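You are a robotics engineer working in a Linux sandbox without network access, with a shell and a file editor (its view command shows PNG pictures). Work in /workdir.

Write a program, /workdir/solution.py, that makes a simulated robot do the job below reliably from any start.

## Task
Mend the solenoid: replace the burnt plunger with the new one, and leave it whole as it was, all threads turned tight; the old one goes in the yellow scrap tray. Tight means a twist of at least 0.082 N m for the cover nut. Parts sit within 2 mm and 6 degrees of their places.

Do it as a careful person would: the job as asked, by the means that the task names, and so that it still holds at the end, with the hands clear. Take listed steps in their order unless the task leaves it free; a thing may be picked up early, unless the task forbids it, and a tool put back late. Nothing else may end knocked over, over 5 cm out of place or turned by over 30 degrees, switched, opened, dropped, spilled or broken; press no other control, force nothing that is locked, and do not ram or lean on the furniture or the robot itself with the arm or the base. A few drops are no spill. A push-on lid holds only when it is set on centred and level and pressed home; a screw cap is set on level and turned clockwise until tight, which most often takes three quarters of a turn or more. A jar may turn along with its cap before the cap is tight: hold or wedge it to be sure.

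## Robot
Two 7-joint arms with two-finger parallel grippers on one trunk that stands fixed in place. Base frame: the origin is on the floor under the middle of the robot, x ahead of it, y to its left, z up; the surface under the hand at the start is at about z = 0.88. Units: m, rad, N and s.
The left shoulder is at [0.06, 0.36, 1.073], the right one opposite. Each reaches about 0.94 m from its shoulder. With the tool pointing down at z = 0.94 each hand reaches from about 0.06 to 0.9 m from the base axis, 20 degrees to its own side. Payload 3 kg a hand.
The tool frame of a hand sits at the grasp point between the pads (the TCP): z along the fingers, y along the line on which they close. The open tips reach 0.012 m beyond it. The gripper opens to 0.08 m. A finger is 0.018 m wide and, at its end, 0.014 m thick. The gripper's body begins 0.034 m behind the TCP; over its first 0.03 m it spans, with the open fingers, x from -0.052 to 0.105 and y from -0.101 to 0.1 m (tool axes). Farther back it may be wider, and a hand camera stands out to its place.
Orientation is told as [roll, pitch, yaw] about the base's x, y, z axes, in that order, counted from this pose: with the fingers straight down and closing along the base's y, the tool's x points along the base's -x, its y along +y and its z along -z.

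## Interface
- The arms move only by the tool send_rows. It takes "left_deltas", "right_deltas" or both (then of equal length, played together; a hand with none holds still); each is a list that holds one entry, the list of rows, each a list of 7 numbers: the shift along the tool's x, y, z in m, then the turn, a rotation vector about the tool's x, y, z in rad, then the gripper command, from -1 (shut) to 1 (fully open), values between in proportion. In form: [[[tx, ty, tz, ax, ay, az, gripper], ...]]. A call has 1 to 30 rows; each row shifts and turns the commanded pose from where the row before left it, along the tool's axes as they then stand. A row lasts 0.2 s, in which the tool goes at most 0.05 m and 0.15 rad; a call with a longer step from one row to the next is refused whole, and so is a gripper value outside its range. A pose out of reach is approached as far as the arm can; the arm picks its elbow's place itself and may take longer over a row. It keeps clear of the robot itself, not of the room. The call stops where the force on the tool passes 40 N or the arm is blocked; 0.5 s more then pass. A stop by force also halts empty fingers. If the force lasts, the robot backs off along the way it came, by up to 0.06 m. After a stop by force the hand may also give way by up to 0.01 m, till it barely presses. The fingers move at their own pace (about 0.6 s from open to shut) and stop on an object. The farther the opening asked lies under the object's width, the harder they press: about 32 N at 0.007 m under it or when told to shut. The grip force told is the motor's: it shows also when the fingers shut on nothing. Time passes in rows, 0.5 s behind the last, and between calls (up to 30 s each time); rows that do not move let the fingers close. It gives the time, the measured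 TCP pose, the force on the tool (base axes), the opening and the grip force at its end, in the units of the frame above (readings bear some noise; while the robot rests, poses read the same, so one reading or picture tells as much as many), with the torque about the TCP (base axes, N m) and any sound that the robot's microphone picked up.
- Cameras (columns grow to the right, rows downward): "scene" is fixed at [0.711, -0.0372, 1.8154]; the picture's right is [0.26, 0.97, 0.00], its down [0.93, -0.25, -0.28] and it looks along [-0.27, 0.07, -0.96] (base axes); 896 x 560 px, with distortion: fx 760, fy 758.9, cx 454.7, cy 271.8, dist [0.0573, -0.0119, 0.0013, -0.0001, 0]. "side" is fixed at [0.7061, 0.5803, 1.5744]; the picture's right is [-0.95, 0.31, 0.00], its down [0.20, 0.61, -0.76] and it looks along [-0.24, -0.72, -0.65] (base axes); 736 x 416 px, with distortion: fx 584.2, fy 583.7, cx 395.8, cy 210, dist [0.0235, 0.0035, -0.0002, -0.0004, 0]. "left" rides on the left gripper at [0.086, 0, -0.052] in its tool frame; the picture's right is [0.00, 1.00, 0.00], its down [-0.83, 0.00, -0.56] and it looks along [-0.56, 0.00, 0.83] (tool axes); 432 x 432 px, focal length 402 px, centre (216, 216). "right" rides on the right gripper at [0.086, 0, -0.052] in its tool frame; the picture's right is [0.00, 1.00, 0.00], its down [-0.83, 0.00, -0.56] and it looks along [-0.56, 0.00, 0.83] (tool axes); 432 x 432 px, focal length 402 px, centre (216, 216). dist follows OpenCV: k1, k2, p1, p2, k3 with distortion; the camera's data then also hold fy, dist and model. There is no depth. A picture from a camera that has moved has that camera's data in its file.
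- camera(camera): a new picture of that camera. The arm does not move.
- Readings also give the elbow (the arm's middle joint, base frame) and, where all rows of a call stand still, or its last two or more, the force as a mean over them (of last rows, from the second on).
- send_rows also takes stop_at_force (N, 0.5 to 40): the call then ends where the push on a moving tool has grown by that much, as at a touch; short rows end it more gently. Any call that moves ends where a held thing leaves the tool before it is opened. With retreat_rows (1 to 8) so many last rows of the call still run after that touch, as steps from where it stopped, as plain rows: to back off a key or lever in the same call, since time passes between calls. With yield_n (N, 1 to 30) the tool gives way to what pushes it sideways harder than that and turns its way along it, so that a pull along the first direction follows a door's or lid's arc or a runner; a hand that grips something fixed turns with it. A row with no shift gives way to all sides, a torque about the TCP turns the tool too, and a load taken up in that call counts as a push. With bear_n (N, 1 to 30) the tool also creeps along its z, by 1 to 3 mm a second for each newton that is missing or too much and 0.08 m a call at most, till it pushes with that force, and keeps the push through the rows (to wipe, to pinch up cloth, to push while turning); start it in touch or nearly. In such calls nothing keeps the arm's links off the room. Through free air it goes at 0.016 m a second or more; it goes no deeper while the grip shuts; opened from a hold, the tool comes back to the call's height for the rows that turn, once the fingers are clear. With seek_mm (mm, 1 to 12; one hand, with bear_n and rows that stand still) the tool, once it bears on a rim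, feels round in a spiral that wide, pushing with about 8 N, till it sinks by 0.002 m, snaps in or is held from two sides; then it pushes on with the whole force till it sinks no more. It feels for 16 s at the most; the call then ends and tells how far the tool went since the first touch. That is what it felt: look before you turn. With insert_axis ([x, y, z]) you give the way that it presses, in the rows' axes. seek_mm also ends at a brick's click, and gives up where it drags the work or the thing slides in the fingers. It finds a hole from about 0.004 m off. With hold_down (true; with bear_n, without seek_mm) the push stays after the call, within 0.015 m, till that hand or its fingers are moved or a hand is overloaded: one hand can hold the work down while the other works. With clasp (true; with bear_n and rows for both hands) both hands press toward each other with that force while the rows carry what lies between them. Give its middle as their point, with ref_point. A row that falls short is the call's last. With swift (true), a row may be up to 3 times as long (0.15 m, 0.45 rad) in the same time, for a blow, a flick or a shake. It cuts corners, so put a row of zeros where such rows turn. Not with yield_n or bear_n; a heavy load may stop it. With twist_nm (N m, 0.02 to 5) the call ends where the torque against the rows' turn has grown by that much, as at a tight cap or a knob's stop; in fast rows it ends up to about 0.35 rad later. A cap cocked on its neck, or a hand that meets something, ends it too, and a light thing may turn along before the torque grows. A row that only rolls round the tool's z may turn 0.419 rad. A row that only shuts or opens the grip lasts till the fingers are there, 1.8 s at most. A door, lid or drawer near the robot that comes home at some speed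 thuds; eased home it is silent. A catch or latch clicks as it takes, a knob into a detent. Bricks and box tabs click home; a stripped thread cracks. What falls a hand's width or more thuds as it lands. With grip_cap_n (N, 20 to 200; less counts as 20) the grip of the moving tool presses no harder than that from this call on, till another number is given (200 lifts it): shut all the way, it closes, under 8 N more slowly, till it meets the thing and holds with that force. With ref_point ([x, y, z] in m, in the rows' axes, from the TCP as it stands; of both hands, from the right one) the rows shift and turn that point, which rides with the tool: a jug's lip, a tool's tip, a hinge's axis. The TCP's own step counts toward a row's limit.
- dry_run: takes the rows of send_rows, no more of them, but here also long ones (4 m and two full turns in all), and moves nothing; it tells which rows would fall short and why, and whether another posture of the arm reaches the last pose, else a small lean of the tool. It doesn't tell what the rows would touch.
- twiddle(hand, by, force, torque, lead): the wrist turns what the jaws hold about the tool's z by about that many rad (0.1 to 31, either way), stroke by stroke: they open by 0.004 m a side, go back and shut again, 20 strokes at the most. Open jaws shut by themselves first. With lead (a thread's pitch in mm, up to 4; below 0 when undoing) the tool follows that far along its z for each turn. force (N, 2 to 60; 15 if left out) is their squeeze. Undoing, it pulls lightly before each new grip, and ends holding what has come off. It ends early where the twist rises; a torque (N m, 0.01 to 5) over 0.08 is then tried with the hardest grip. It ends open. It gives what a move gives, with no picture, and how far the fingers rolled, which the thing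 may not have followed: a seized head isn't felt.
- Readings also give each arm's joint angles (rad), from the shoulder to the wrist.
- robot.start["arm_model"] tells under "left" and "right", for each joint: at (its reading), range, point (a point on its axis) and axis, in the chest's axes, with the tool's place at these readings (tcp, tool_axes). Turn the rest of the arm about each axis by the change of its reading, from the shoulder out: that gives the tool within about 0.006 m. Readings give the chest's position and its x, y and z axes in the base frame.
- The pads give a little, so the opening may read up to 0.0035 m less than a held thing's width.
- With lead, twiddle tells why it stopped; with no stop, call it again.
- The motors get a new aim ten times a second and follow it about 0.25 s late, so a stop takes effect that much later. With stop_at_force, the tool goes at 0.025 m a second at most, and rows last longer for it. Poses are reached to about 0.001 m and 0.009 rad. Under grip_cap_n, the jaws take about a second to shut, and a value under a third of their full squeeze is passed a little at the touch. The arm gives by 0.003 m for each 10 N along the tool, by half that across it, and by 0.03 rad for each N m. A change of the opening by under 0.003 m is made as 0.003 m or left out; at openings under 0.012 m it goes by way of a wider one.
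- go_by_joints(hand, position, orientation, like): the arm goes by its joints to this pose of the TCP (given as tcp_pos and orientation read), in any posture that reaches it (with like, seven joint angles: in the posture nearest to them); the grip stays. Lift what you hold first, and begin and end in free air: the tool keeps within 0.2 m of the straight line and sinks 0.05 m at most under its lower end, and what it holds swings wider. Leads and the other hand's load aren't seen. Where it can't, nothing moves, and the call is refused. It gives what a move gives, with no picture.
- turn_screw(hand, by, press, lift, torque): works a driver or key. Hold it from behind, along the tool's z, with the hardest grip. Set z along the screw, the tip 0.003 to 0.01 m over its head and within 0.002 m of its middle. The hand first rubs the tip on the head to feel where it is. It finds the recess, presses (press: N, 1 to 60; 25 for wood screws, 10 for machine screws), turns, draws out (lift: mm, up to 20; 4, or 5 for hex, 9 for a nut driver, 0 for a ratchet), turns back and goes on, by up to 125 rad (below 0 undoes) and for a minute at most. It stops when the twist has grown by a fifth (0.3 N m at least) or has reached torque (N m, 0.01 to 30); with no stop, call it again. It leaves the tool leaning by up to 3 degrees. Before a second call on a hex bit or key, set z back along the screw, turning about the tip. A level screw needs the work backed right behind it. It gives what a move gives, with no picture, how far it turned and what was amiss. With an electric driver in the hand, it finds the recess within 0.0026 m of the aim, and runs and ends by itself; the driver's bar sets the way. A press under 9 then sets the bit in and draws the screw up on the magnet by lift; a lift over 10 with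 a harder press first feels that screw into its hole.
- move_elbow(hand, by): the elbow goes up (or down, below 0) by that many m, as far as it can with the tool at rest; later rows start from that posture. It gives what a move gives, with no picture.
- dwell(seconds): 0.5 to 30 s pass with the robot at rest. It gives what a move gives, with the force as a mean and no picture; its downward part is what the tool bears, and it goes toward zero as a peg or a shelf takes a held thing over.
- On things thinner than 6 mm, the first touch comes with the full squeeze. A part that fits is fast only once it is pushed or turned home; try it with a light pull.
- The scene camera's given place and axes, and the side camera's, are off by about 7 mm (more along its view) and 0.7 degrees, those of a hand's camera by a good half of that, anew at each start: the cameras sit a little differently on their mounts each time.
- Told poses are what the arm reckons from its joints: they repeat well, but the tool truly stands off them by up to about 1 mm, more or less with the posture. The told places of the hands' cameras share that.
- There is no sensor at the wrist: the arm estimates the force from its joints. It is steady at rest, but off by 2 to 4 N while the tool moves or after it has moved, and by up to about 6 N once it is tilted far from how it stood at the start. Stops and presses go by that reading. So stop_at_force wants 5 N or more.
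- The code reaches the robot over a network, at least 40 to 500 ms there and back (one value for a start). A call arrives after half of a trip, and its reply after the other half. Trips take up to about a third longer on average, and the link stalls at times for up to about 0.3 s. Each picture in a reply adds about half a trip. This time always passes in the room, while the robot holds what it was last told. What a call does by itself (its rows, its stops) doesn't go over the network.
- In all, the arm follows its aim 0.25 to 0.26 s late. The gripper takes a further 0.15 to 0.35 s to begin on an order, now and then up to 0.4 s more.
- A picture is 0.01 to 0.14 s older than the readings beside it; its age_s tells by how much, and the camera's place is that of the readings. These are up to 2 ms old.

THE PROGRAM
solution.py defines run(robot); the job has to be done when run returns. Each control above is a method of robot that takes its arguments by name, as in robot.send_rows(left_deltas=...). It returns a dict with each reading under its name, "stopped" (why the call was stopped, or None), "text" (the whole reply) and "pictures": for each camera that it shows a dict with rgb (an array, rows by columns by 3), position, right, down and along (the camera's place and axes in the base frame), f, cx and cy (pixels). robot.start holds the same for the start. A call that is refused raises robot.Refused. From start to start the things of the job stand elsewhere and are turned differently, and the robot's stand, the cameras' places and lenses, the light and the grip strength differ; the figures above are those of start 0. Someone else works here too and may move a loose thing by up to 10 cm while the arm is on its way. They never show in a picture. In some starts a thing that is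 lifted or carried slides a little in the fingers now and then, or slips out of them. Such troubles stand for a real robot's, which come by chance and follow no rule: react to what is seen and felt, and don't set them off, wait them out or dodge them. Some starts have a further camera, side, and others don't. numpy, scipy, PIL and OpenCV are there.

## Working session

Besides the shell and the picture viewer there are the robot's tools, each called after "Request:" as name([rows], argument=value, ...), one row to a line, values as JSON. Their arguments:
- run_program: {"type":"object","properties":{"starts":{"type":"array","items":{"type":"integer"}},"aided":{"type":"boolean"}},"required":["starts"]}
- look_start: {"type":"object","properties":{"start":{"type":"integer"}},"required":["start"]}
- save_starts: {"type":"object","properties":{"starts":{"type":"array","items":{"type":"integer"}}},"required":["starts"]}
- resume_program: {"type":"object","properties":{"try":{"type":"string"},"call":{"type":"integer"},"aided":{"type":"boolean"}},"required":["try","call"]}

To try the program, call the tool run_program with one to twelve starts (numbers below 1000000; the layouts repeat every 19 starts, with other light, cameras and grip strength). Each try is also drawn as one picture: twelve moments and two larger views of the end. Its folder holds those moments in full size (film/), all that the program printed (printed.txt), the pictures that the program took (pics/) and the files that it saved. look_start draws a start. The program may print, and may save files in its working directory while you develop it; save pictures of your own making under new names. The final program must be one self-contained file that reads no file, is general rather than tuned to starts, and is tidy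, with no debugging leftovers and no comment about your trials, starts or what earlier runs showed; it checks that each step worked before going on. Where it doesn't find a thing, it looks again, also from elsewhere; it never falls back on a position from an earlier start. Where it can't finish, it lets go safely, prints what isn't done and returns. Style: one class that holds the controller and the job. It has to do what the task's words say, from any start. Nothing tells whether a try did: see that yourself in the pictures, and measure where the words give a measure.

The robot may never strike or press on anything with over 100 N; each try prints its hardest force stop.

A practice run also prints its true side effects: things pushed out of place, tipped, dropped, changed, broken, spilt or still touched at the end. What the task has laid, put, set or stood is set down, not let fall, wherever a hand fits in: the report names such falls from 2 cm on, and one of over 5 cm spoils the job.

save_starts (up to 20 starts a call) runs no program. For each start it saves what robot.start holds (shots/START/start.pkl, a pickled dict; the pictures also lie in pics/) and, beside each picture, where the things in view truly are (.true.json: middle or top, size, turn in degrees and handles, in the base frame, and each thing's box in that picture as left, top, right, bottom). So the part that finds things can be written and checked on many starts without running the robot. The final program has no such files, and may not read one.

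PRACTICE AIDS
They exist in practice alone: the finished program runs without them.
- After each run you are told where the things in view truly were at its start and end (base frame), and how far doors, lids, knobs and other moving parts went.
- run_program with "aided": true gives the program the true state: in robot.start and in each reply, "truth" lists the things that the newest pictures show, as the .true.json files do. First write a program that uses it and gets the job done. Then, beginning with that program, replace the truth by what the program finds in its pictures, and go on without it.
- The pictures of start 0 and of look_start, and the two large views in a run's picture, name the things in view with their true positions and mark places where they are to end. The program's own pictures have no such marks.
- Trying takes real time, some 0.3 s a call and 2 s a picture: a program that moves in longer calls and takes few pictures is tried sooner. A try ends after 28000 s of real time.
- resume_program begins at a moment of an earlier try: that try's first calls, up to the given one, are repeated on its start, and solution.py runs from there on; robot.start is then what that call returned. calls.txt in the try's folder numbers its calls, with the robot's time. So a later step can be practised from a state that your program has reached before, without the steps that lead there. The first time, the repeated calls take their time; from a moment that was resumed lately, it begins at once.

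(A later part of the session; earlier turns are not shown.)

Request:
run_program(starts=[324,325,326,327], aided=false)

```text
start 324: the program ran to its end; ended at 1324 s after 501 calls; force stops 0; side effects: none; picture: runs/041_start324/film.png
truly, at the start (base frame, m): solenoid body middle [0.585, 0.065, 0.927], turned -116.0 degrees; new plunger middle [0.696, 0.054, 0.911], turned 170.0 degrees; cover seal middle [0.586, 0.064, 0.954], turned -116.0 degrees; solenoid cover middle [0.587, 0.064, 0.966], turned -116.0 degrees; cover nut middle [0.615, 0.05, 0.965], turned -116.0 degrees; cover nut middle [0.577, 0.105, 0.965], turned -116.0 degrees; cover nut middle [0.548, 0.045, 0.965], turned -116.0 degrees; yellow scrap tray top [0.655, -0.192, 0.884], turned -117.0 degrees; yellow scrap tray middle [0.655, -0.192, 0.894], turned -117.0 degrees; shaft nut middle [0.865, 0.28, 1.026], turned -70.0 degrees; ribbed pulley middle [0.865, 0.28, 1.017], turned -70.0 degrees; wooden plunger block middle [0.637, -0.059, 0.891], turned -107.0 degrees; pulley-up alternator middle [0.865, 0.28, 0.956], turned -70.0 degrees; vice jaw middle [0.91, -0.278, 0.958], slid to 0.03 (shut 0.0, open 0.09); bright rotor middle [0.863, 0.14, 0.929], turned -90.0 degrees; vice handle middle [0.91, -0.366, 0.942], turned to 2160.0 degrees (shut 0.0, open 6480.0)
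truly, at the end (base frame, m): solenoid body middle [0.582, 0.06, 0.927], turned -133.0 degrees; new plunger middle [0.578, 0.064, 0.931], turned -128.0 degrees; cover seal middle [0.583, 0.059, 0.954], turned -133.0 degrees; solenoid cover middle [0.583, 0.059, 0.966], turned -133.0 degrees; cover nut middle [0.606, 0.038, 0.965], turned -7.0 degrees; cover nut middle [0.587, 0.101, 0.965], turned -10.0 degrees; cover nut middle [0.541, 0.053, 0.965], turned -10.0 degrees; burnt plunger middle [0.65, -0.185, 0.915], turned -55.0 degrees; yellow scrap tray top [0.655, -0.192, 0.884], turned -117.0 degrees
truly, parts that move: vice jaw slides from 0 (shut) to 90 (open) mm: 30 at the start, 30 to 30 on the way, 30 at the end; vice handle turns from 0 (shut) to 6480 (open) degrees: 2160 at the start, 2160 to 2160 on the way, 2160 at the end; upper right drawer slides from 0 (shut) to 320 (open) mm: 0 at the start, 0 to 0 on the way, 0 at the end; upper middle drawer slides from 0 (shut) to 320 (open) mm: 0 at the start, 0 to 0 on the way, 0 at the end; lower right drawer slides from 0 (shut) to 320 (open) mm: 0 at the start, 0 to 0 on the way, 0 at the end
The solenoid is mended.

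start 325: the program ran to its end; ended at 1275 s after 512 calls; force stops 0; side effects: none; picture: runs/041_start325/film.png
truly, at the start (base frame, m): solenoid body middle [0.625, 0.125, 0.927], turned -123.0 degrees; new plunger middle [0.619, -0.03, 0.911], turned 176.0 degrees; cover seal middle [0.626, 0.124, 0.954], turned -123.0 degrees; solenoid cover middle [0.627, 0.124, 0.966], turned -123.0 degrees; cover nut middle [0.653, 0.107, 0.965], turned -123.0 degrees; cover nut middle [0.623, 0.166, 0.965], turned -123.0 degrees; cover nut middle [0.587, 0.11, 0.965], turned -123.0 degrees; yellow scrap tray top [0.552, -0.156, 0.884], turned -80.0 degrees; yellow scrap tray middle [0.552, -0.156, 0.894], turned -80.0 degrees; wooden plunger block middle [0.513, 0.003, 0.891], turned -104.0 degrees; shaft nut middle [0.815, 0.33, 1.026], turned -70.0 degrees; ribbed pulley middle [0.815, 0.33, 1.017], turned -70.0 degrees; pulley-up alternator middle [0.815, 0.33, 0.956], turned -70.0 degrees; regulator screw middle [0.801, 0.526, 1.009], turned -90.0 degrees; fitted regulator middle [0.791, 0.55, 1.022], turned -90.0 degrees; vice jaw middle [0.86, -0.228, 0.958], slid to 0.03 (shut 0.0, open 0.09)
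truly, at the end (base frame, m): solenoid body middle [0.621, 0.12, 0.927], turned -133.0 degrees; new plunger middle [0.617, 0.124, 0.931], turned -106.0 degrees; cover seal middle [0.621, 0.118, 0.954], turned -133.0 degrees; solenoid cover middle [0.622, 0.118, 0.966], turned -133.0 degrees; cover nut middle [0.645, 0.097, 0.965], turned -8.0 degrees; cover nut middle [0.625, 0.161, 0.965], turned -7.0 degrees; cover nut middle [0.58, 0.112, 0.965], turned -7.0 degrees; burnt plunger middle [0.541, -0.144, 0.915], turned 131.0 degrees; yellow scrap tray top [0.552, -0.156, 0.884], turned -80.0 degrees
truly, parts that move: vice jaw slides from 0 (shut) to 90 (open) mm: 30 at the start, 30 to 30 on the way, 30 at the end; upper right drawer slides from 0 (shut) to 320 (open) mm: 0 at the start, 0 to 0 on the way, 0 at the end; upper middle drawer slides from 0 (shut) to 320 (open) mm: 0 at the start, 0 to 0 on the way, 0 at the end; lower right drawer slides from 0 (shut) to 320 (open) mm: 0 at the start, 0 to 0 on the way, 0 at the end; vice handle turns from 0 (shut) to 6480 (open) degrees: 2160 at the start, 2160 to 2160 on the way, 2160 at the end
The solenoid is mended.

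start 326: the program ran to its end; ended at 1391 s after 546 calls; force stops 0; side effects: none; picture: runs/041_start326/film.png
truly, at the start (base frame, m): solenoid body middle [0.434, 0.116, 0.927], turned -122.0 degrees; new plunger middle [0.513, -0.017, 0.911], turned 115.0 degrees; cover seal middle [0.435, 0.115, 0.954], turned -122.0 degrees; solenoid cover middle [0.436, 0.114, 0.966], turned -122.0 degrees; cover nut middle [0.462, 0.098, 0.965], turned -122.0 degrees; cover nut middle [0.431, 0.157, 0.965], turned -122.0 degrees; cover nut middle [0.395, 0.1, 0.965], turned -122.0 degrees; yellow scrap tray top [0.485, -0.184, 0.884], turned -100.0 degrees; vice jaw middle [0.71, -0.278, 0.958], slid to 0.03 (shut 0.0, open 0.09); shaft nut middle [0.665, 0.28, 1.026], turned -70.0 degrees; rusty rotor middle [0.663, 0.02, 0.929], turned -90.0 degrees; ribbed pulley middle [0.665, 0.28, 1.017], turned -70.0 degrees; yellow scrap tray middle [0.485, -0.184, 0.894], turned -100.0 degrees; regulator screw middle [0.651, 0.476, 1.009], turned -90.0 degrees; fitted regulator middle [0.641, 0.5, 1.022], turned -90.0 degrees; vice handle middle [0.71, -0.366, 0.942], turned to 2160.0 degrees (shut 0.0, open 6480.0)
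truly, at the end (base frame, m): solenoid body middle [0.434, 0.115, 0.927], turned -128.0 degrees; new plunger middle [0.43, 0.118, 0.931], turned 31.0 degrees; cover seal middle [0.435, 0.114, 0.954], turned -128.0 degrees; solenoid cover middle [0.431, 0.125, 0.966], turned -9.0 degrees; cover nut middle [0.46, 0.094, 0.965], turned -2.0 degrees; cover nut middle [0.436, 0.156, 0.965], turned -2.0 degrees; cover nut middle [0.394, 0.104, 0.965], turned -4.0 degrees; burnt plunger middle [0.475, -0.173, 0.915], turned -132.0 degrees; yellow scrap tray top [0.485, -0.184, 0.884], turned -100.0 degrees; shaft nut middle [0.665, 0.28, 1.026], turned -70.0 degrees; ribbed pulley middle [0.665, 0.28, 1.017], turned -70.0 degrees; pulley-up alternator middle [0.665, 0.28, 0.956], turned -70.0 degrees
truly, parts that move: vice jaw slides from 0 (shut) to 90 (open) mm: 30 at the start, 30 to 30 on the way, 30 at the end; vice handle turns from 0 (shut) to 6480 (open) degrees: 2160 at the start, 2160 to 2160 on the way, 2160 at the end; upper right drawer slides from 0 (shut) to 320 (open) mm: 0 at the start, 0 to 0 on the way, 0 at the end
Trying again: the cover is no longer under the hand.
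Trying again: the cover has been moved.
The solenoid is mended.

start 327: the program ran to its end; ended at 1396 s after 504 calls; force stops 0; side effects: none; picture: runs/041_start327/film.png
truly, at the start (base frame, m): solenoid body middle [0.676, 0.136, 0.927], turned -118.0 degrees; new plunger middle [0.618, -0.032, 0.911], turned -64.0 degrees; cover seal middle [0.677, 0.135, 0.954], turned -118.0 degrees; solenoid cover middle [0.678, 0.135, 0.966], turned -118.0 degrees; cover nut middle [0.706, 0.12, 0.965], turned -118.0 degrees; cover nut middle [0.67, 0.176, 0.965], turned -118.0 degrees; cover nut middle [0.639, 0.117, 0.965], turned -118.0 degrees; yellow scrap tray top [0.507, -0.13, 0.884], turned -145.0 degrees; rusty rotor middle [0.766, -0.101, 0.929], turned -135.0 degrees; wooden plunger block middle [0.481, 0.02, 0.891], turned -168.0 degrees; yellow scrap tray middle [0.507, -0.13, 0.894], turned -145.0 degrees; bright rotor middle [0.851, -0.016, 0.929], turned -135.0 degrees; vice jaw middle [0.588, -0.345, 0.958], slid to 0.03 (shut 0.0, open 0.09); shaft nut middle [0.951, 0.081, 1.026], turned -115.0 degrees; ribbed pulley middle [0.951, 0.081, 1.017], turned -115.0 degrees; vice handle middle [0.527, -0.407, 0.942], turned to 2160.0 degrees (shut 0.0, open 6480.0)
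truly, at the end (base frame, m): solenoid body middle [0.666, 0.133, 0.927], turned -140.0 degrees; new plunger middle [0.663, 0.137, 0.931], turned -16.0 degrees; cover seal middle [0.667, 0.132, 0.954], turned -140.0 degrees; solenoid cover middle [0.667, 0.131, 0.966], turned -140.0 degrees; cover nut middle [0.688, 0.107, 0.965], turned -18.0 degrees; cover nut middle [0.676, 0.173, 0.965], turned -12.0 degrees; cover nut middle [0.625, 0.13, 0.965], turned -15.0 degrees; burnt plunger middle [0.498, -0.119, 0.915], turned 115.0 degrees; yellow scrap tray top [0.507, -0.13, 0.884], turned -145.0 degrees
truly, parts that move: vice jaw slides from 0 (shut) to 90 (open) mm: 30 at the start, 30 to 30 on the way, 30 at the end; vice handle turns from 0 (shut) to 6480 (open) degrees: 2160 at the start, 2160 to 2160 on the way, 2160 at the end; upper right drawer slides from 0 (shut) to 320 (open) mm: 0 at the start, 0 to 0 on the way, 0 at the end; upper middle drawer slides from 0 (shut) to 320 (open) mm: 0 at the start, 0 to 0 on the way, 0 at the end; lower right drawer slides from 0 (shut) to 320 (open) mm: 0 at the start, 0 to 0 on the way, 0 at the end
The solenoid is mended.
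```

```bash
cd /workdir; sed -n 1,195p solution.py
```

```text
"""Mend a solenoid: take it apart, swap its burnt plunger for the new one, and screw it together again."""
from itertools import islice
from types import SimpleNamespace as Record

import cv2
import numpy as np
from scipy.optimize import least_squares
from scipy.spatial.transform import Rotation

MM = 1e-3
TURN = 2 * np.pi
UP = np.array([0.0, 0.0, 1.0])


# ---------------------------------------------------------------- geometry

def wrap(angle, period=TURN):
    return (angle + period / 2) % period - period / 2


def heading(angle):
    return np.stack([np.cos(angle), np.sin(angle)], -1)


def bearing(vector):
    return np.arctan2(vector[1], vector[0])


def rotation(vector):
    return Rotation.from_rotvec(vector).as_matrix()


def rotation_vector(matrix):
    return Rotation.from_matrix(matrix).as_rotvec()


def at_height(xy, z):
    xy = np.asarray(xy, float)[..., :2]
    return np.concatenate([xy, np.broadcast_to(z, xy.shape[:-1])[..., None]], -1)


def apart(a, b):
    return np.linalg.norm(np.asarray(a)[..., :2] - np.asarray(b)[..., :2], axis=-1)


def frame(origin, axes=np.eye(3)):
    return Record(t=np.array(origin, float), R=np.array(axes, float))


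def upright(origin, yaw=0.0):
    return frame(origin, rotation(yaw * UP))


def outward(pose, points):
    """From the coordinates of a pose to those of its parent."""
    return points @ pose.R.T + pose.t


def inward(pose, points):
    return (points - pose.t) @ pose.R


def compose(a, b):
    return frame(outward(a, b.t), a.R @ b.R)


def relative(a, b):
    return frame(inward(a, b.t), a.R.T @ b.R)


def yaw_of(pose):
    return bearing(pose.R[:, 0])


def tilt_of(pose):
    return np.arccos(np.clip(pose.R[2, 2], -1, 1))


def tool_axes(yaw, lean=0.0):
    """Fingers down, turned by yaw, then leaning about the closing line (above 0 the camera swings overhead)."""
    return rotation(yaw * UP) @ np.diag([-1.0, 1.0, -1.0]) @ rotation([0, lean, 0])


# ---------------------------------------------------------------- the parts, as stacks of prisms (sizes in mm)

STUDS = 38.45 * heading(np.arange(3) * TURN / 3)


def circle(radius, centre=(0, 0)):
    return radius * heading(np.linspace(0, TURN, int(np.clip(4 * radius, 20, 72)), endpoint=False)) + centre


def evenly(loop, count):
    length = np.r_[0, np.cumsum(apart(loop[1:], loop[:-1]))]
    marks = np.linspace(0, length[-1], count, endpoint=False)
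    return np.c_[np.interp(marks, length, loop[:, 0]), np.interp(marks, length, loop[:, 1])]


def lugged(radius, tip, taper):
    """A disc with a tapered lug round each stud."""
    angles, flanks = np.linspace(0, TURN, 1441), np.radians(np.linspace(taper - 90, 90 - taper, 61))
    slant = np.maximum(np.cos(wrap(angles, TURN / 3)[:, None] - flanks), 1e-6)
    lug = ((STUDS[0, 0] * np.cos(flanks) + tip) / slant).min(1)
    return evenly(np.maximum(radius, lug)[:, None] * heading(angles), 150)


def hexagon(radius):
    return evenly(radius * heading(np.arange(7) * TURN / 6), 30)


def oblong(length, width, corner=6):
    directions = heading(np.linspace(0.01, TURN + 0.01, 41))
    return evenly(corner * directions + np.sign(directions) * [length / 2 - corner, width / 2 - corner], 120)


def prism(colour, bottom, top, outline, *holes, measured=True):
    return Record(colour=colour, z=np.array([bottom, top]) * MM, measured=measured and colour != 'grey',
                  loops=[outline * MM] + [hole[::-1] * MM for hole in holes])


def unmeasured(model):
    return [Record(**{**vars(solid), 'measured': False}) for solid in model]


def cover_model(z, holes):
    return [prism('gold', z, z + 3, lugged(31.3, 7.7, 18.6), *[circle(3.5, stud) for stud in STUDS if holes]),
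            prism('gold', z + 3, z + 15, circle(22.5)), prism('gold', z + 15, z + 18, circle(19.8))]


def plunger_model(colour):
    return [prism('grey', 0, 36.8, circle(10)), prism(colour, 36.8, 40, circle(18.6)),
            prism('steel', 40, 41.1, circle(8.75)), prism('grey', 41.1, 62, circle(6))]


def stud_model(z, bare):
    """The three studs above a face at height z; those that aren't bare may carry a nut."""
    model = []
    for number, stud in enumerate(STUDS):
        if number in bare:
            model += [prism('grey', z, z + 3, circle(3.6, stud)), prism('steel', z + 3, 92.2, circle(3.1, stud)),
                      prism('steel', 92.2, 94.1, circle(2.1, stud))]
        else:
            model.append(prism('grey', z, 94, circle(7.2, stud)))
    return model


def part(name, colour, model, period=None, tilts=(), leeway=1.0, **sizes):
    """A kind of thing. Its origin is the middle of its foot, and period the turn after which it looks the same.

    centre: height of the patch by which it is spotted     grip: height of the TCP when it is picked up
    width: the fingers' gap on it                          room: radius of bare table that it and the fingers need
    home: height of its foot in the solenoid               mouth: height of its foot as it enters
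    take: height of the TCP when it is taken out           opening: the fingers' gap on their way in
    handle: height at which it is gripped when fallen      leeway: tilt from which it drops back on its foot
    One that has no colour all over is looked for by its edges, at the tilts given.
    """
    radius = max(apart(solid.loops[0], (0, 0)).max() for solid in model)
    return Record(name=name, colour=colour, model=model, period=period, tilts=tilts, leeway=leeway, radius=radius,
                  height=max(solid.z[1] for solid in model), portable='grip' in sizes, upturned=False,
                  **{key: size * MM for key, size in sizes.items()})


def on_its_back(kind, width, handle):
    """The part as it is handled when upside down: taken across its flange and stood on edge, so that it tips over."""
    return Record(**{**vars(kind), 'upturned': True, 'leeway': 2.0, 'width': width * MM, 'handle': handle * MM})


SEAL_MODEL = [prism('grey', 40, 72, lugged(31.5, 7.5, 20), circle(24)),
              prism('blue', 72, 77, lugged(33.35, 7.85, 21.6), circle(23.6))]
PLUNGER_SIZES = dict(centre=40, grip=64, width=11, room=35, home=20, mouth=41, take=84, opening=15.5,
                     handle=55, leeway=0.08, tilts=(0.0, 0.33, 0.66, 1.0, 1.32, 1.65, 2.0))
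OPEN = part('solenoid', 'blue', SEAL_MODEL + unmeasured(stud_model(77, range(3))), TURN / 3, centre=75)
CLOSED = part('solenoid', 'gold', SEAL_MODEL + cover_model(77, False) + stud_model(80, ()), TURN / 3, centre=85)
TRAY = part('scrap tray', 'yellow', [prism('yellow', 0, 27, oblong(115, 90))], np.pi, centre=14)
NUT = part('cover nut', None, [prism('grey', 0, 11, hexagon(6.8), circle(3.25))], TURN / 6,
           centre=10, grip=15.5, width=11.5, room=28, home=86, mouth=94, opening=19,
           handle=6, leeway=0.62, tilts=(0.0, np.pi / 2))
COVER = part('cover', 'gold', cover_model(0, True), TURN / 3,
             centre=7, grip=17.5, width=43.3, room=50, home=77, mouth=94, take=94.5, opening=54, handle=11)
SHIELD = part('arc shield', 'red', [prism('red', 0, 1.2, circle(20.9)), prism('red', 1.2, 18.7, circle(9.3))],
              centre=5, grip=22, width=17.8, room=34, home=61, mouth=82, take=88.5, opening=25, handle=13.5)
BURNT = part('burnt plunger', None, plunger_model('grey'), **PLUNGER_SIZES)
NEW = part('new plunger', 'orange', plunger_model('orange'), **PLUNGER_SIZES)
ON_ITS_BACK = {COVER.name: on_its_back(COVER, 62, 1.5), SHIELD.name: on_its_back(SHIELD, 41, 0.6)}

# ---------------------------------------------------------------- pictures

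# hue, hue tolerance, least saturation, and a mix of R, G, B that is zero on any grey
COLOURS = {'blue': (220, 20, 0.45, (-1, 0, 1)), 'gold': (48, 12, 0.35, (0.5, 0.5, -1)),
           'red': (356, 14, 0.5, (1, -0.5, -0.5)), 'orange': (23, 10, 0.45, (1, 0, -1)),
           'yellow': (52, 10, 0.65, (0.5, 0.5, -1))}


def camera_pose(picture):
    axes = np.c_[picture['right'], picture['down'], picture['along']]
```

View /workdir/runs/041_start326/film.png

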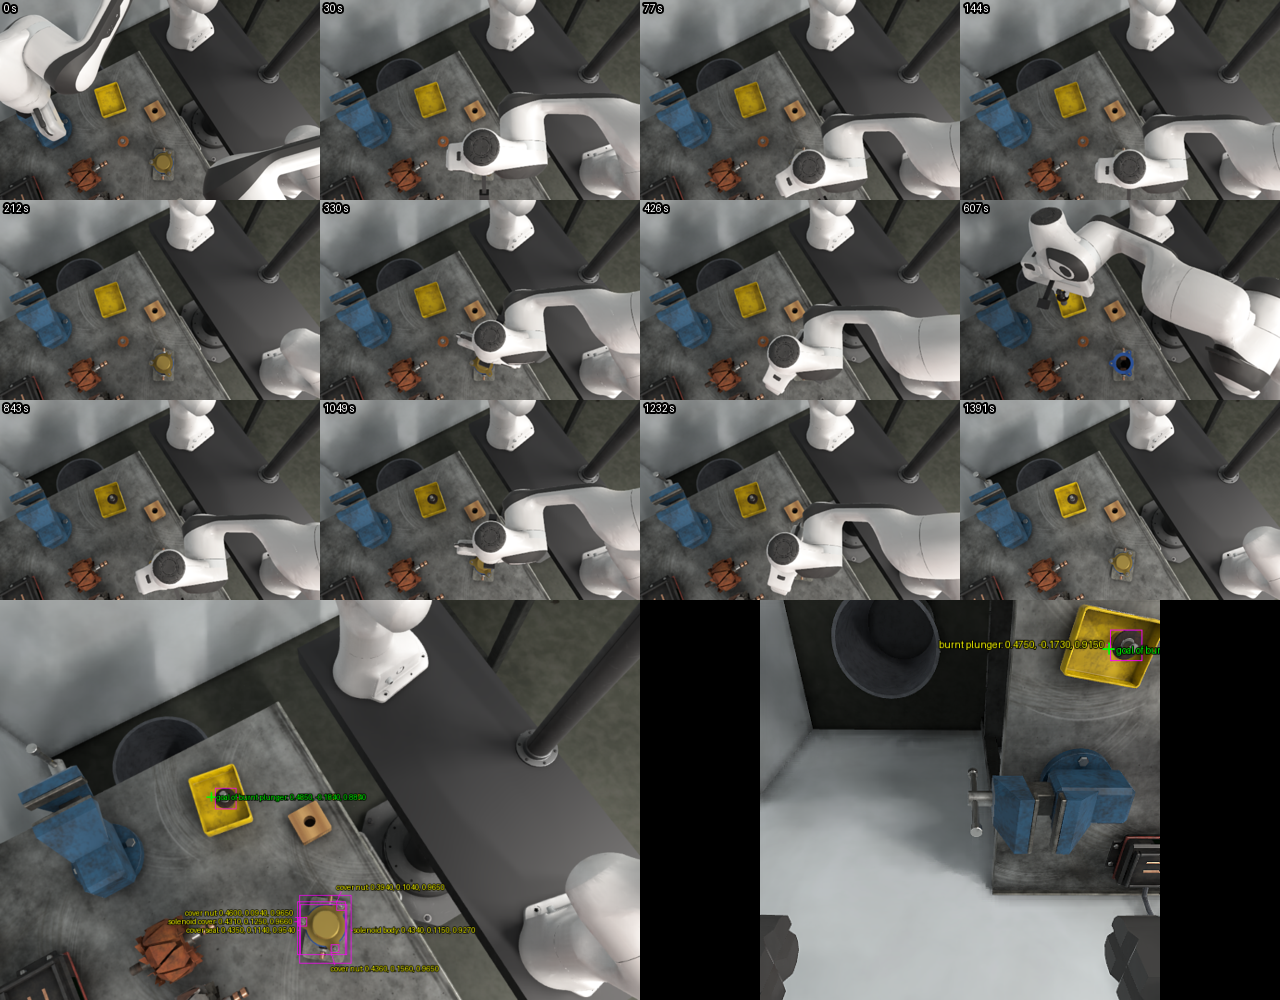

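```bash
cd /workdir; sed -n 400,452p solution.py; sed -n 800,1130p solution.py
```

```text
        if score.max() / max(count, 20) > best:
            best, middle = score.max() / max(count, 20), outward(pose, kind.centre * UP)
            moved = unproject(view, project(view, middle) + shifts[score.argmax(), 0], middle[2])
            start = frame(pose.t + moved - middle, pose.R)
    return start and refine(view, kind.model, start, standing_slack(kind), hidden=hidden)


def colour_places(view, kind, table):
    """Where on the table there are patches of the part's colour and of about its size, the likeliest first."""
    mask = cv2.morphologyEx(np.uint8(colour_maps(view, kind.colour)[0] > 0.5), cv2.MORPH_CLOSE, np.ones((3, 3)))
    _, _, stats, centres = cv2.connectedComponentsWithStats(mask)
    points = unproject(view, centres[1:], table + kind.centre)
    area = stats[1:, cv2.CC_STAT_AREA] * (inward(view.camera, points)[:, 2] / view.f) ** 2
    faces = [np.float32(solid.loops[0]) for solid in kind.model if solid.colour == kind.colour]
    share = area / max(map(cv2.contourArea, faces))
    return [at_height(points[i], table) for i in np.argsort(np.abs(np.log(share / 0.8)))[:6]
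            if 0.1 < share[i] < 6 and stats[i + 1, cv2.CC_STAT_AREA] > 60]


def find_part(view, kind, table, hidden=()):
    """The poses in which such a part may stand on the table, the best fit first."""
    fits = [line_up(view, kind, frame(place), hidden) for place in colour_places(view, kind, table)]
    return sorted((fit for fit in fits if fit), key=lambda fit: -fit.quality)


def track(view, kind, pose, hidden=()):
    """The part's pose if it stands about where it did, with its yaw counted on from the old one."""
    fit = refine(view, kind.model, pose, standing_slack(kind), (10, 6, 3, 2), hidden)
    if fit.quality < GOOD_FIT:
        fit = line_up(view, kind, pose, hidden)
    # Less evidence will do for a thing that is just where it was.
    is_good = fit and fit.quality >= (GOOD_FIT if apart(fit.t, pose.t) > 2 * MM else 0.7 * GOOD_FIT)
    return counted_on(fit, pose, kind) if is_good else None


def counted_on(fit, old, kind):
    turn = yaw_of(old) - yaw_of(fit)
    pose = upright(fit.t, yaw_of(old) - (wrap(turn, kind.period) if kind.period else 0.0))
    pose.quality = fit.quality
    return pose


def hull(kind, pose):
    return outward(pose, np.vstack([at_height(solid.loops[0], z) for solid in kind.model for z in solid.z]))


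def middle_of(kind, pose):
    return outward(pose, kind.height / 2 * UP)


NUT_CELL = 0.2 * MM


          (1.5, 0.9), (-1.5, -0.9), (1.5, -0.9), (-1.5, 0.9), (0, 1.8), (0, -1.8)]

CALIBRATION_VIEWS = [(0.26, 0.0, 0.0, 0.052), (0.2, 0.0, -0.3, 0.019), (0.15, 1.4, 0.0, 0.052),
                     (0.15, 0.0, 0.0, 0.019), (0.15, -1.5, 0.0, 0.052), (0.15, -3.0, 0.0, 0.019)]


class Setback(Exception):
    """An attempt went wrong in a way that another may put right."""


class Failure(Exception):
    """A step can't be done."""


def rows_through(pose, goals, opening):
    rows = []
    for goal in goals:
        step = relative(pose, goal)
        shift, turn = np.round(step.t, 4), np.round(rotation_vector(step.R), 4)
        pose = compose(pose, frame(shift, rotation(turn)))
        rows.append(row(opening, shift, turn))
    return rows


def row(opening, shift=(0, 0, 0), turn=(0, 0, 0)):
    return [float(value) for value in (*shift, *turn, np.clip(opening / 0.04 - 1, -1, 1))]


def pinch(kind, lean):
    """The point of the pads that takes a fallen part: near their lowest corner, and clear of a flange's lugs."""
    return np.array([4.8 if kind.upturned else -7 * lean, 0, 6.5]) * MM


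def leaning_grasp(kind, pose, yaw, lean):
    return outward(pose, kind.handle * UP) - tool_axes(yaw, lean) @ pinch(kind, lean)


def grasp_outcome(kind, pose, yaw, lean):
    """What comes of taking the part with the hand in this attitude.

    slant: its tilt in the fingers          skew: how far the fingers have to swing it round
    stands: whether it can be stood up      lean: the hand's lean for that, or else for laying it down as it was
    """
    tool = frame(leaning_grasp(kind, pose, yaw, lean), tool_axes(yaw, lean))
    leans = np.arange(-0.7, (OVERTURNING if kind.upturned else LEANS[-1]) + 0.01, 0.05)
    ups = np.array([np.sin(leans), 0 * leans, -np.cos(leans)])
    leans = leans[(GRIPPER @ ups).min(0) > (inward(tool, hull(kind, pose)) @ ups).min(0)]
    axis = pose.R[:, 2] @ tool.R
    slant = wrap(np.arctan2(axis[0], -axis[2]), np.pi if kind is NUT else TURN)
    righted = np.clip(slant, leans[0], leans[-1])
    stands = abs(slant - righted) < kind.leeway and abs(axis[1]) < 0.4
    lean = righted if stands else lean
    return Record(slant=slant, skew=abs(axis[1]), stands=stands, lean=lean if abs(lean) > 0.05 else 0.0)


def thing(kind, fitted=False, stud=None):
    """What is known of one thing.

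    pose: where it is, if it is loose and has been seen     fitted: whether it is in its place on the solenoid
    spot: the patch of table that is kept for it            yaw: that of the hand when it last handled it
    lost_at: where it was lost, until it is found           barred: attitudes in which the hand didn't get to it
    raised: how many strokes a nut is above its seat        usual: its kind when it isn't upside down
    """
    return Record(kind=kind, usual=kind, stud=stud, fitted=fitted, pose=None, spot=None, yaw=None, lost_at=None,
                  barred=[], raised=0)


class SolenoidRepair:
    """Does the whole job with the left hand and its camera; the right hand keeps out of the way."""

    def __init__(self, robot):
        self.robot, self.readings = robot, robot.start
        self.shoulder = robot.start['chest position'] + SHOULDER
        self.mount = relative(self.tool(), camera_pose(robot.start['pictures']['left']))
        self.opening = self.readings['left_finger_gap']
        self.table = 0.88
        self.map = self.held = self.side = None
        self.solenoid, self.tray, self.new = thing(CLOSED), thing(TRAY), thing(NEW)
        self.cover, self.shield, self.burnt = thing(COVER, True), thing(SHIELD, True), thing(BURNT, True)
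        self.nuts = [thing(NUT, True, stud) for stud in range(len(STUDS))]
        self.parts = [self.cover, self.shield, self.new, self.burnt, *self.nuts]
        self.blocked, self.surveyed = [], []

    # ------------------------------------------------------------ moving

    def tool(self, hand='left'):
        axes = Rotation.from_euler('xyz', self.readings[hand + '_orientation']).as_matrix() @ tool_axes(0.0)
        return frame(self.readings[hand + '_tcp_pos'], axes)

    def azimuth(self, point):
        return bearing(point - self.shoulder)

    def middle_yaw(self, point):
        return self.azimuth(point) + ROLL_MIDDLE

    def attitude(self):
        """The hand's yaw, counted as far round as the wrist has rolled, and its lean."""
        tool = self.tool()
        rough = self.azimuth(tool.t) + self.readings['left_joint angles'][6]
        yaw = rough + wrap(bearing(tool.R[:, 1]) - np.pi / 2 - rough)
        return yaw, rotation_vector(tool_axes(yaw).T @ tool.R)[1]

    def wrist(self, position, yaw, lean):
        along = tool_axes(yaw, lean)[:, 2]
        arm = position - 0.21 * along - self.shoulder
        across = arm - (arm @ along) * along
        return self.shoulder + arm - 0.088 * across / np.linalg.norm(across)

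    def stretch(self, position, yaw, lean):
        return np.linalg.norm(self.wrist(position, yaw, lean) - self.shoulder) / WRIST_REACH

    def reaches(self, position, yaw, lean=0.0, roll=0.0):
        """Whether the arm gets to this pose with so much roll to spare either way."""
        return self.stretch(position, yaw, lean) < 1 and abs(yaw - self.middle_yaw(position)) + roll < ROLL_SPAN

    def send(self, rows, **options):
        """Plays the rows; tells whether they ran to their end. Only a stop that was asked for is no setback."""
        for first in range(0, len(rows), 30):
            self.readings = self.robot.send_rows(left_deltas=[rows[first:first + 30]], **options)
            stopped, gap = self.readings['stopped'] or '', self.readings['left_finger_gap']
            if self.held and (gap < self.held.kind.width - 3 * MM or 'left the tool' in stopped):
                self.note_slip()
            if stopped and not (options and 'as much as was asked' in stopped):
                raise Setback(stopped)
            if stopped:
                return False
        return True

    def note_slip(self):
        """A part that slips out over its place on the solenoid has most likely fallen back there."""
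        item, self.held = self.held.item, None
        item.lost_at = at_height(self.tool().t, self.table)
        item.fitted = apart(item.lost_at, self.on_solenoid(0.0, item.stud)) < 0.01
        raise Setback(f'the {item.kind.name} slipped out of the fingers')

    def move(self, position, yaw, lean=0.0, step=0.04, **options):
        """Goes straight there. The way is reckoned from the measured pose, so each move mends the last one's error."""
        start = self.tool()
        here, there = np.r_[start.t, self.attitude()], np.r_[position, yaw, lean]
        count = int(max(np.linalg.norm((there - here)[:3]) / step, np.linalg.norm((there - here)[3:]) / 0.13)) + 1
        goals = [frame(stage[:3], tool_axes(*stage[3:])) for stage in np.linspace(here, there, count + 1)[1:]]
        return self.send(rows_through(start, goals, self.opening), **options)

    def rise(self, height, step=0.02, **options):
        start = self.tool()
        goals = [frame(start.t + z * UP, start.R) for z in np.linspace(0, height, int(abs(height) / step) + 2)[1:]]
        return self.send(rows_through(start, goals, self.opening), **options)

    def grip(self, opening):
        self.opening = opening
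        self.send([row(opening)])

    def cruising_height(self):
        return self.table + max(CRUISE, 0.115 + np.linalg.norm(self.held.pose.t) if self.held else 0.0)

    def travel(self, position, yaw, lean=0.0, opening=None):
        """Goes over everything on the table to the position, or to cruising height above it."""
        height, step = self.cruising_height(), 0.025 if self.held else 0.04
        if self.tool().t[2] < height - 0.01:
            self.rise(height - self.tool().t[2])
        self.opening = self.opening if opening is None else opening
        goal = at_height(position, max(height, position[2]))
        stages = np.linspace(np.r_[self.tool().t, self.attitude()], np.r_[goal, yaw, lean], 9)[1:-1]
        if any(self.stretch(stage[:3], *stage[3:]) > 1.01 for stage in stages):
            nearer = at_height(self.shoulder[:2] + 0.55 * heading(self.azimuth(goal)), goal[2])
            self.move(nearer, *self.attitude(), step)
            self.move(nearer, yaw, lean, step)
        self.move(goal, yaw, lean, step)
        off = relative(self.tool(), frame(goal, tool_axes(yaw, lean)))
        return np.linalg.norm(off.t) < 0.01 and np.linalg.norm(rotation_vector(off.R)) < 0.1

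    def park(self):
        self.travel(np.array(PARKING['left']), 0.0)

    def park_right_hand(self):
        start = self.tool('right')
        goals = [frame(point, start.R) for point in np.linspace(start.t, PARKING['right'], 16)[1:]]
        rows = rows_through(start, goals, self.readings['right_finger_gap'])
        self.readings = self.robot.send_rows(right_deltas=[rows])

    # ------------------------------------------------------------ choosing places and attitudes

    def obstacles(self, ignored):
        """The known things as upright cylinders with a margin: their middles, radii and heights."""
        found = [(self.solenoid.pose.t, *size) for size in ((0.058, 0.058), (0.038, 0.083), (0.028, 0.099))]
        found += [(self.on_solenoid(0.0, stud), 0.013, 0.099) for stud in range(len(STUDS))]
        for item in self.parts:
            if item.pose and item is not ignored:
                middle, body = middle_of(item.kind, item.pose), hull(item.kind, item.pose)
                found.append((middle, apart(body, middle).max() + 0.008, body[:, 2].max() - self.table + 0.005))
        return found

    def crowding(self, position, yaw, lean=0.0, item=None):
        """How many points of the hand may dip into something at this pose, with the fingers round the item, if any.

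        The map only bounds heights from above, so the known things count for more.
        """
        finger = FINGER + [0, (item.kind.width + 0.014 if item else self.opening) / 2, 0]
        points = outward(frame(position, tool_axes(yaw, lean)), np.r_[GRIPPER, finger, finger * [1, -1, 1]])
        points = np.r_[points, self.wrist(position, yaw, lean) + WRIST] - self.table * UP
        mapped = points[:, 2] < map_value(self.map.heights, self.map.corner, points[None])[0]
        known = [(points[:, 2] < height) & (apart(points, middle) < radius)
                 for middle, radius, height in self.obstacles(item)]
        return mapped.sum() + 10 * (np.any(known, 0) | (points[:, 2] < 0)).sum()

    def attitudes(self, position, yaws, leans, swing=0.0):
        """Those of the yaws and leans that are within reach there and on the way down."""
        options = [(yaw + turns * TURN, lean) for yaw in wrap(np.array(yaws)) for turns in (-1, 0, 1) for lean in leans]
        return [(yaw, lean) for yaw, lean in options if self.reaches(position, yaw, lean, swing)
                and self.reaches(at_height(position, self.table + CRUISE), yaw, lean)]

    def choose_attitude(self, position, yaws, liked, leans=(0.0,), swing=0.0, item=None):
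        """The attitude that has most room, and else is nearest to upright and to the liked yaw."""
        def cost(option):
            yaw, lean = option
            crowding = max(self.crowding(position, yaw + side * swing, lean, item) for side in (-1, 1))
            return 0.3 * crowding + 30 * abs(lean) + abs(wrap(yaw - liked))

        options = self.attitudes(position, yaws, leans, swing)
        if not options:
            raise Failure('it is out of reach')
        return min(options, key=cost)

    def spot_is_free(self, item, spot, squeeze=0.85, risk=0):
        """Whether the item has room there, and the hand in each pose in which it will set it down and take it up."""
        others = [(self.solenoid.pose, 0.06), (self.tray.pose, 0.075)] + [(blocked, 0.04) for blocked in self.blocked]
        others += [(other.pose or other.spot, other.kind.room) for other in self.parts if other is not item]
        if any(apart(spot.t, pose.t) < squeeze * (item.kind.room + room) for pose, room in others if pose):
            return False
        hands = [(spot.t + item.kind.grip * UP, spot.yaw, 0.0)]
        if self.held:
            grasp = self.resting_grasp(spot.t + 0.005 * UP, spot.yaw, self.held.lean)
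            along = tool_axes(spot.yaw, self.held.lean)[:, 2]
            hands += [(grasp - back * along, spot.yaw, self.held.lean) for back in (0.0, WITHDRAWAL + DRAG)]
            if not self.held.stands:
                way = spot.yaw + np.pi * (self.held.slant > 0 and item.kind is not NUT)
                hands.append((grasp, self.middle_yaw(grasp) + wrap(way - self.middle_yaw(grasp)), RIGHTING))
        return all(self.reaches(grasp, yaw, lean) and self.reaches(at_height(grasp, self.table + LOOKOUT), yaw, lean)
                   and self.crowding(grasp, yaw, lean, item) <= risk for grasp, yaw, lean in hands)

    def choose_spot(self, item):
        """Keeps a patch of bare table near the solenoid for the item, with a yaw at which the gripper fits there."""
        if item.spot and self.spot_is_free(item, item.spot):
            return
        cells, room = self.map.cells[::6, ::6].reshape(-1, 3), self.map.room[::6, ::6].ravel()
        cost = apart(cells, self.solenoid.pose.t) - 3 * np.minimum(room, 0.09)
        for squeeze, risk in ((1.0, 0), (0.85, 0), (0.7, 3), (0.7, 30), (0.5, 150), (0.5, np.inf)):
            usable = np.flatnonzero((room > squeeze * (item.kind.room + 0.015)) & (apart(cells, self.shoulder) > 0.36))
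            for cell in cells[usable[np.argsort(cost[usable])]]:
                for turn in (0.0, -0.5, 0.5, -1.0, 1.0, -1.5, 1.5, -2.2, -2.9):
                    item.spot = Record(t=cell, yaw=self.azimuth(cell) + turn)
                    if self.spot_is_free(item, item.spot, squeeze, risk):
                        return
        item.spot = None
        raise Failure(f'there is no room on the table for the {item.kind.name}')

    # ------------------------------------------------------------ looking

    def look(self):
        tool = self.tool()
        picture = self.robot.camera(camera='left')['pictures']['left']
        return make_view(picture, compose(tool, self.mount), tool, self.readings['left_finger_gap'])

    def look_at(self, point, distance, turn=0.0, lean=0.0, opening=None):
        """Looks at the point from this far, as nearly from the side asked for as the arm's reach allows."""
        for share in np.linspace(0, 1, 11):
            yaw = self.azimuth(point) + turn * (1 - share)
            tilt = lean - 0.6 * share
            axes = tool_axes(yaw, tilt)
            position = point - axes @ (self.mount.t + distance * self.mount.R[:, 2])
            if self.reaches(position, yaw, tilt):
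                break
        position[2] = max(position[2], self.table + 0.112)
        self.travel(at_height(position, max(position[2], self.table + LOOKOUT)), yaw, tilt, opening)
        if position[2] < self.table + LOOKOUT - 0.005 and not (self.map and self.crowding(position, yaw, tilt)):
            self.move(position, yaw, tilt)
        return self.look()

    def look_from_above(self):
        self.park()
        picture = self.robot.camera(camera='scene')['pictures']['scene']
        return make_view(picture, camera_pose(picture))

    def hidden(self):
        return [hull(self.held.kind, self.carried())] if self.held else []

    def see(self, item, view):
        """Updates the item's pose if the view shows it standing about where it was; tells whether it does."""
        if item.kind is NUT:
            top, quality = nut_near(view, item.pose.t + NUT.centre * UP, 0.008)
            fit = upright(top - NUT.centre * UP, nut_yaw(view, top)) if quality > 0.76 else None
        else:
            fit = track(view, item.kind, item.pose, self.hidden())
            if not fit and item is self.solenoid and self.cover.lost_at is not None:
                fit = track(view, CLOSED if item.kind is OPEN else OPEN, item.pose)
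        item.pose = fit or item.pose
        return fit is not None

    def sightings(self, item, view):
        return [fit for fit in find_part(view, item.kind, self.table, self.hidden())
                if fit.quality > (GOOD_FIT if view.tool else 0.4) and apart(fit.t, self.shoulder) < 1.1]

    def look_over(self, point):
        return self.look_at(point, 0.38, 0.0, 0.3, None if self.held else 0.08)

    def lookouts(self, near):
        """Views ever farther afield: round a place, from the scene camera, then over all the table within reach."""
        for turn in (0.0, -1.5, 1.3) if near is not None else ():
            yield self.look_at(near, 0.3, turn, 0.3)
        yield self.look_from_above()
        for radius in (0.5, 0.72):
            for angle in np.arange(-1.0, 0.6, 0.17 / radius):
                yield self.look_over(at_height(self.shoulder[:2] + radius * heading(angle), self.table))

    def changes(self, item, near):
        """The places where the bare table differs from the survey and no known thing is, the nearest first."""
        known = [hull(other.kind, other.pose) for other in self.parts if other.pose and other is not item]
        known.append(outward(self.solenoid.pose, np.r_[at_height(circle(0.06), 0.0), at_height(circle(0.045), 0.095)]))
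        for point, before in sorted(self.surveyed, key=lambda entry: apart(entry[0], near)):
            places = changed_places(before, self.look_over(point), self.map.cells, self.map.room > 0.004, known)
            yield from sorted(places, key=lambda place: apart(place, near))

    def suspects(self, item, near):
        """The places where a lost part may have come to rest, the likeliest first."""
        near, centre = at_height(near, self.table), self.solenoid.pose.t
        ring = centre + at_height(0.055 * heading(np.arange(7) * TURN / 7), 0.0)
        for view in islice(self.lookouts(near), 3) if item.kind.colour else ():
            yield from (place for place in colour_places(view, item.kind, self.table) if apart(place, near) < 0.2)
        yield from [self.on_solenoid(0.08)] if apart(near, centre) < 0.05 else [near]
        yield from self.changes(item, near)
        yield self.on_solenoid(0.08)
```

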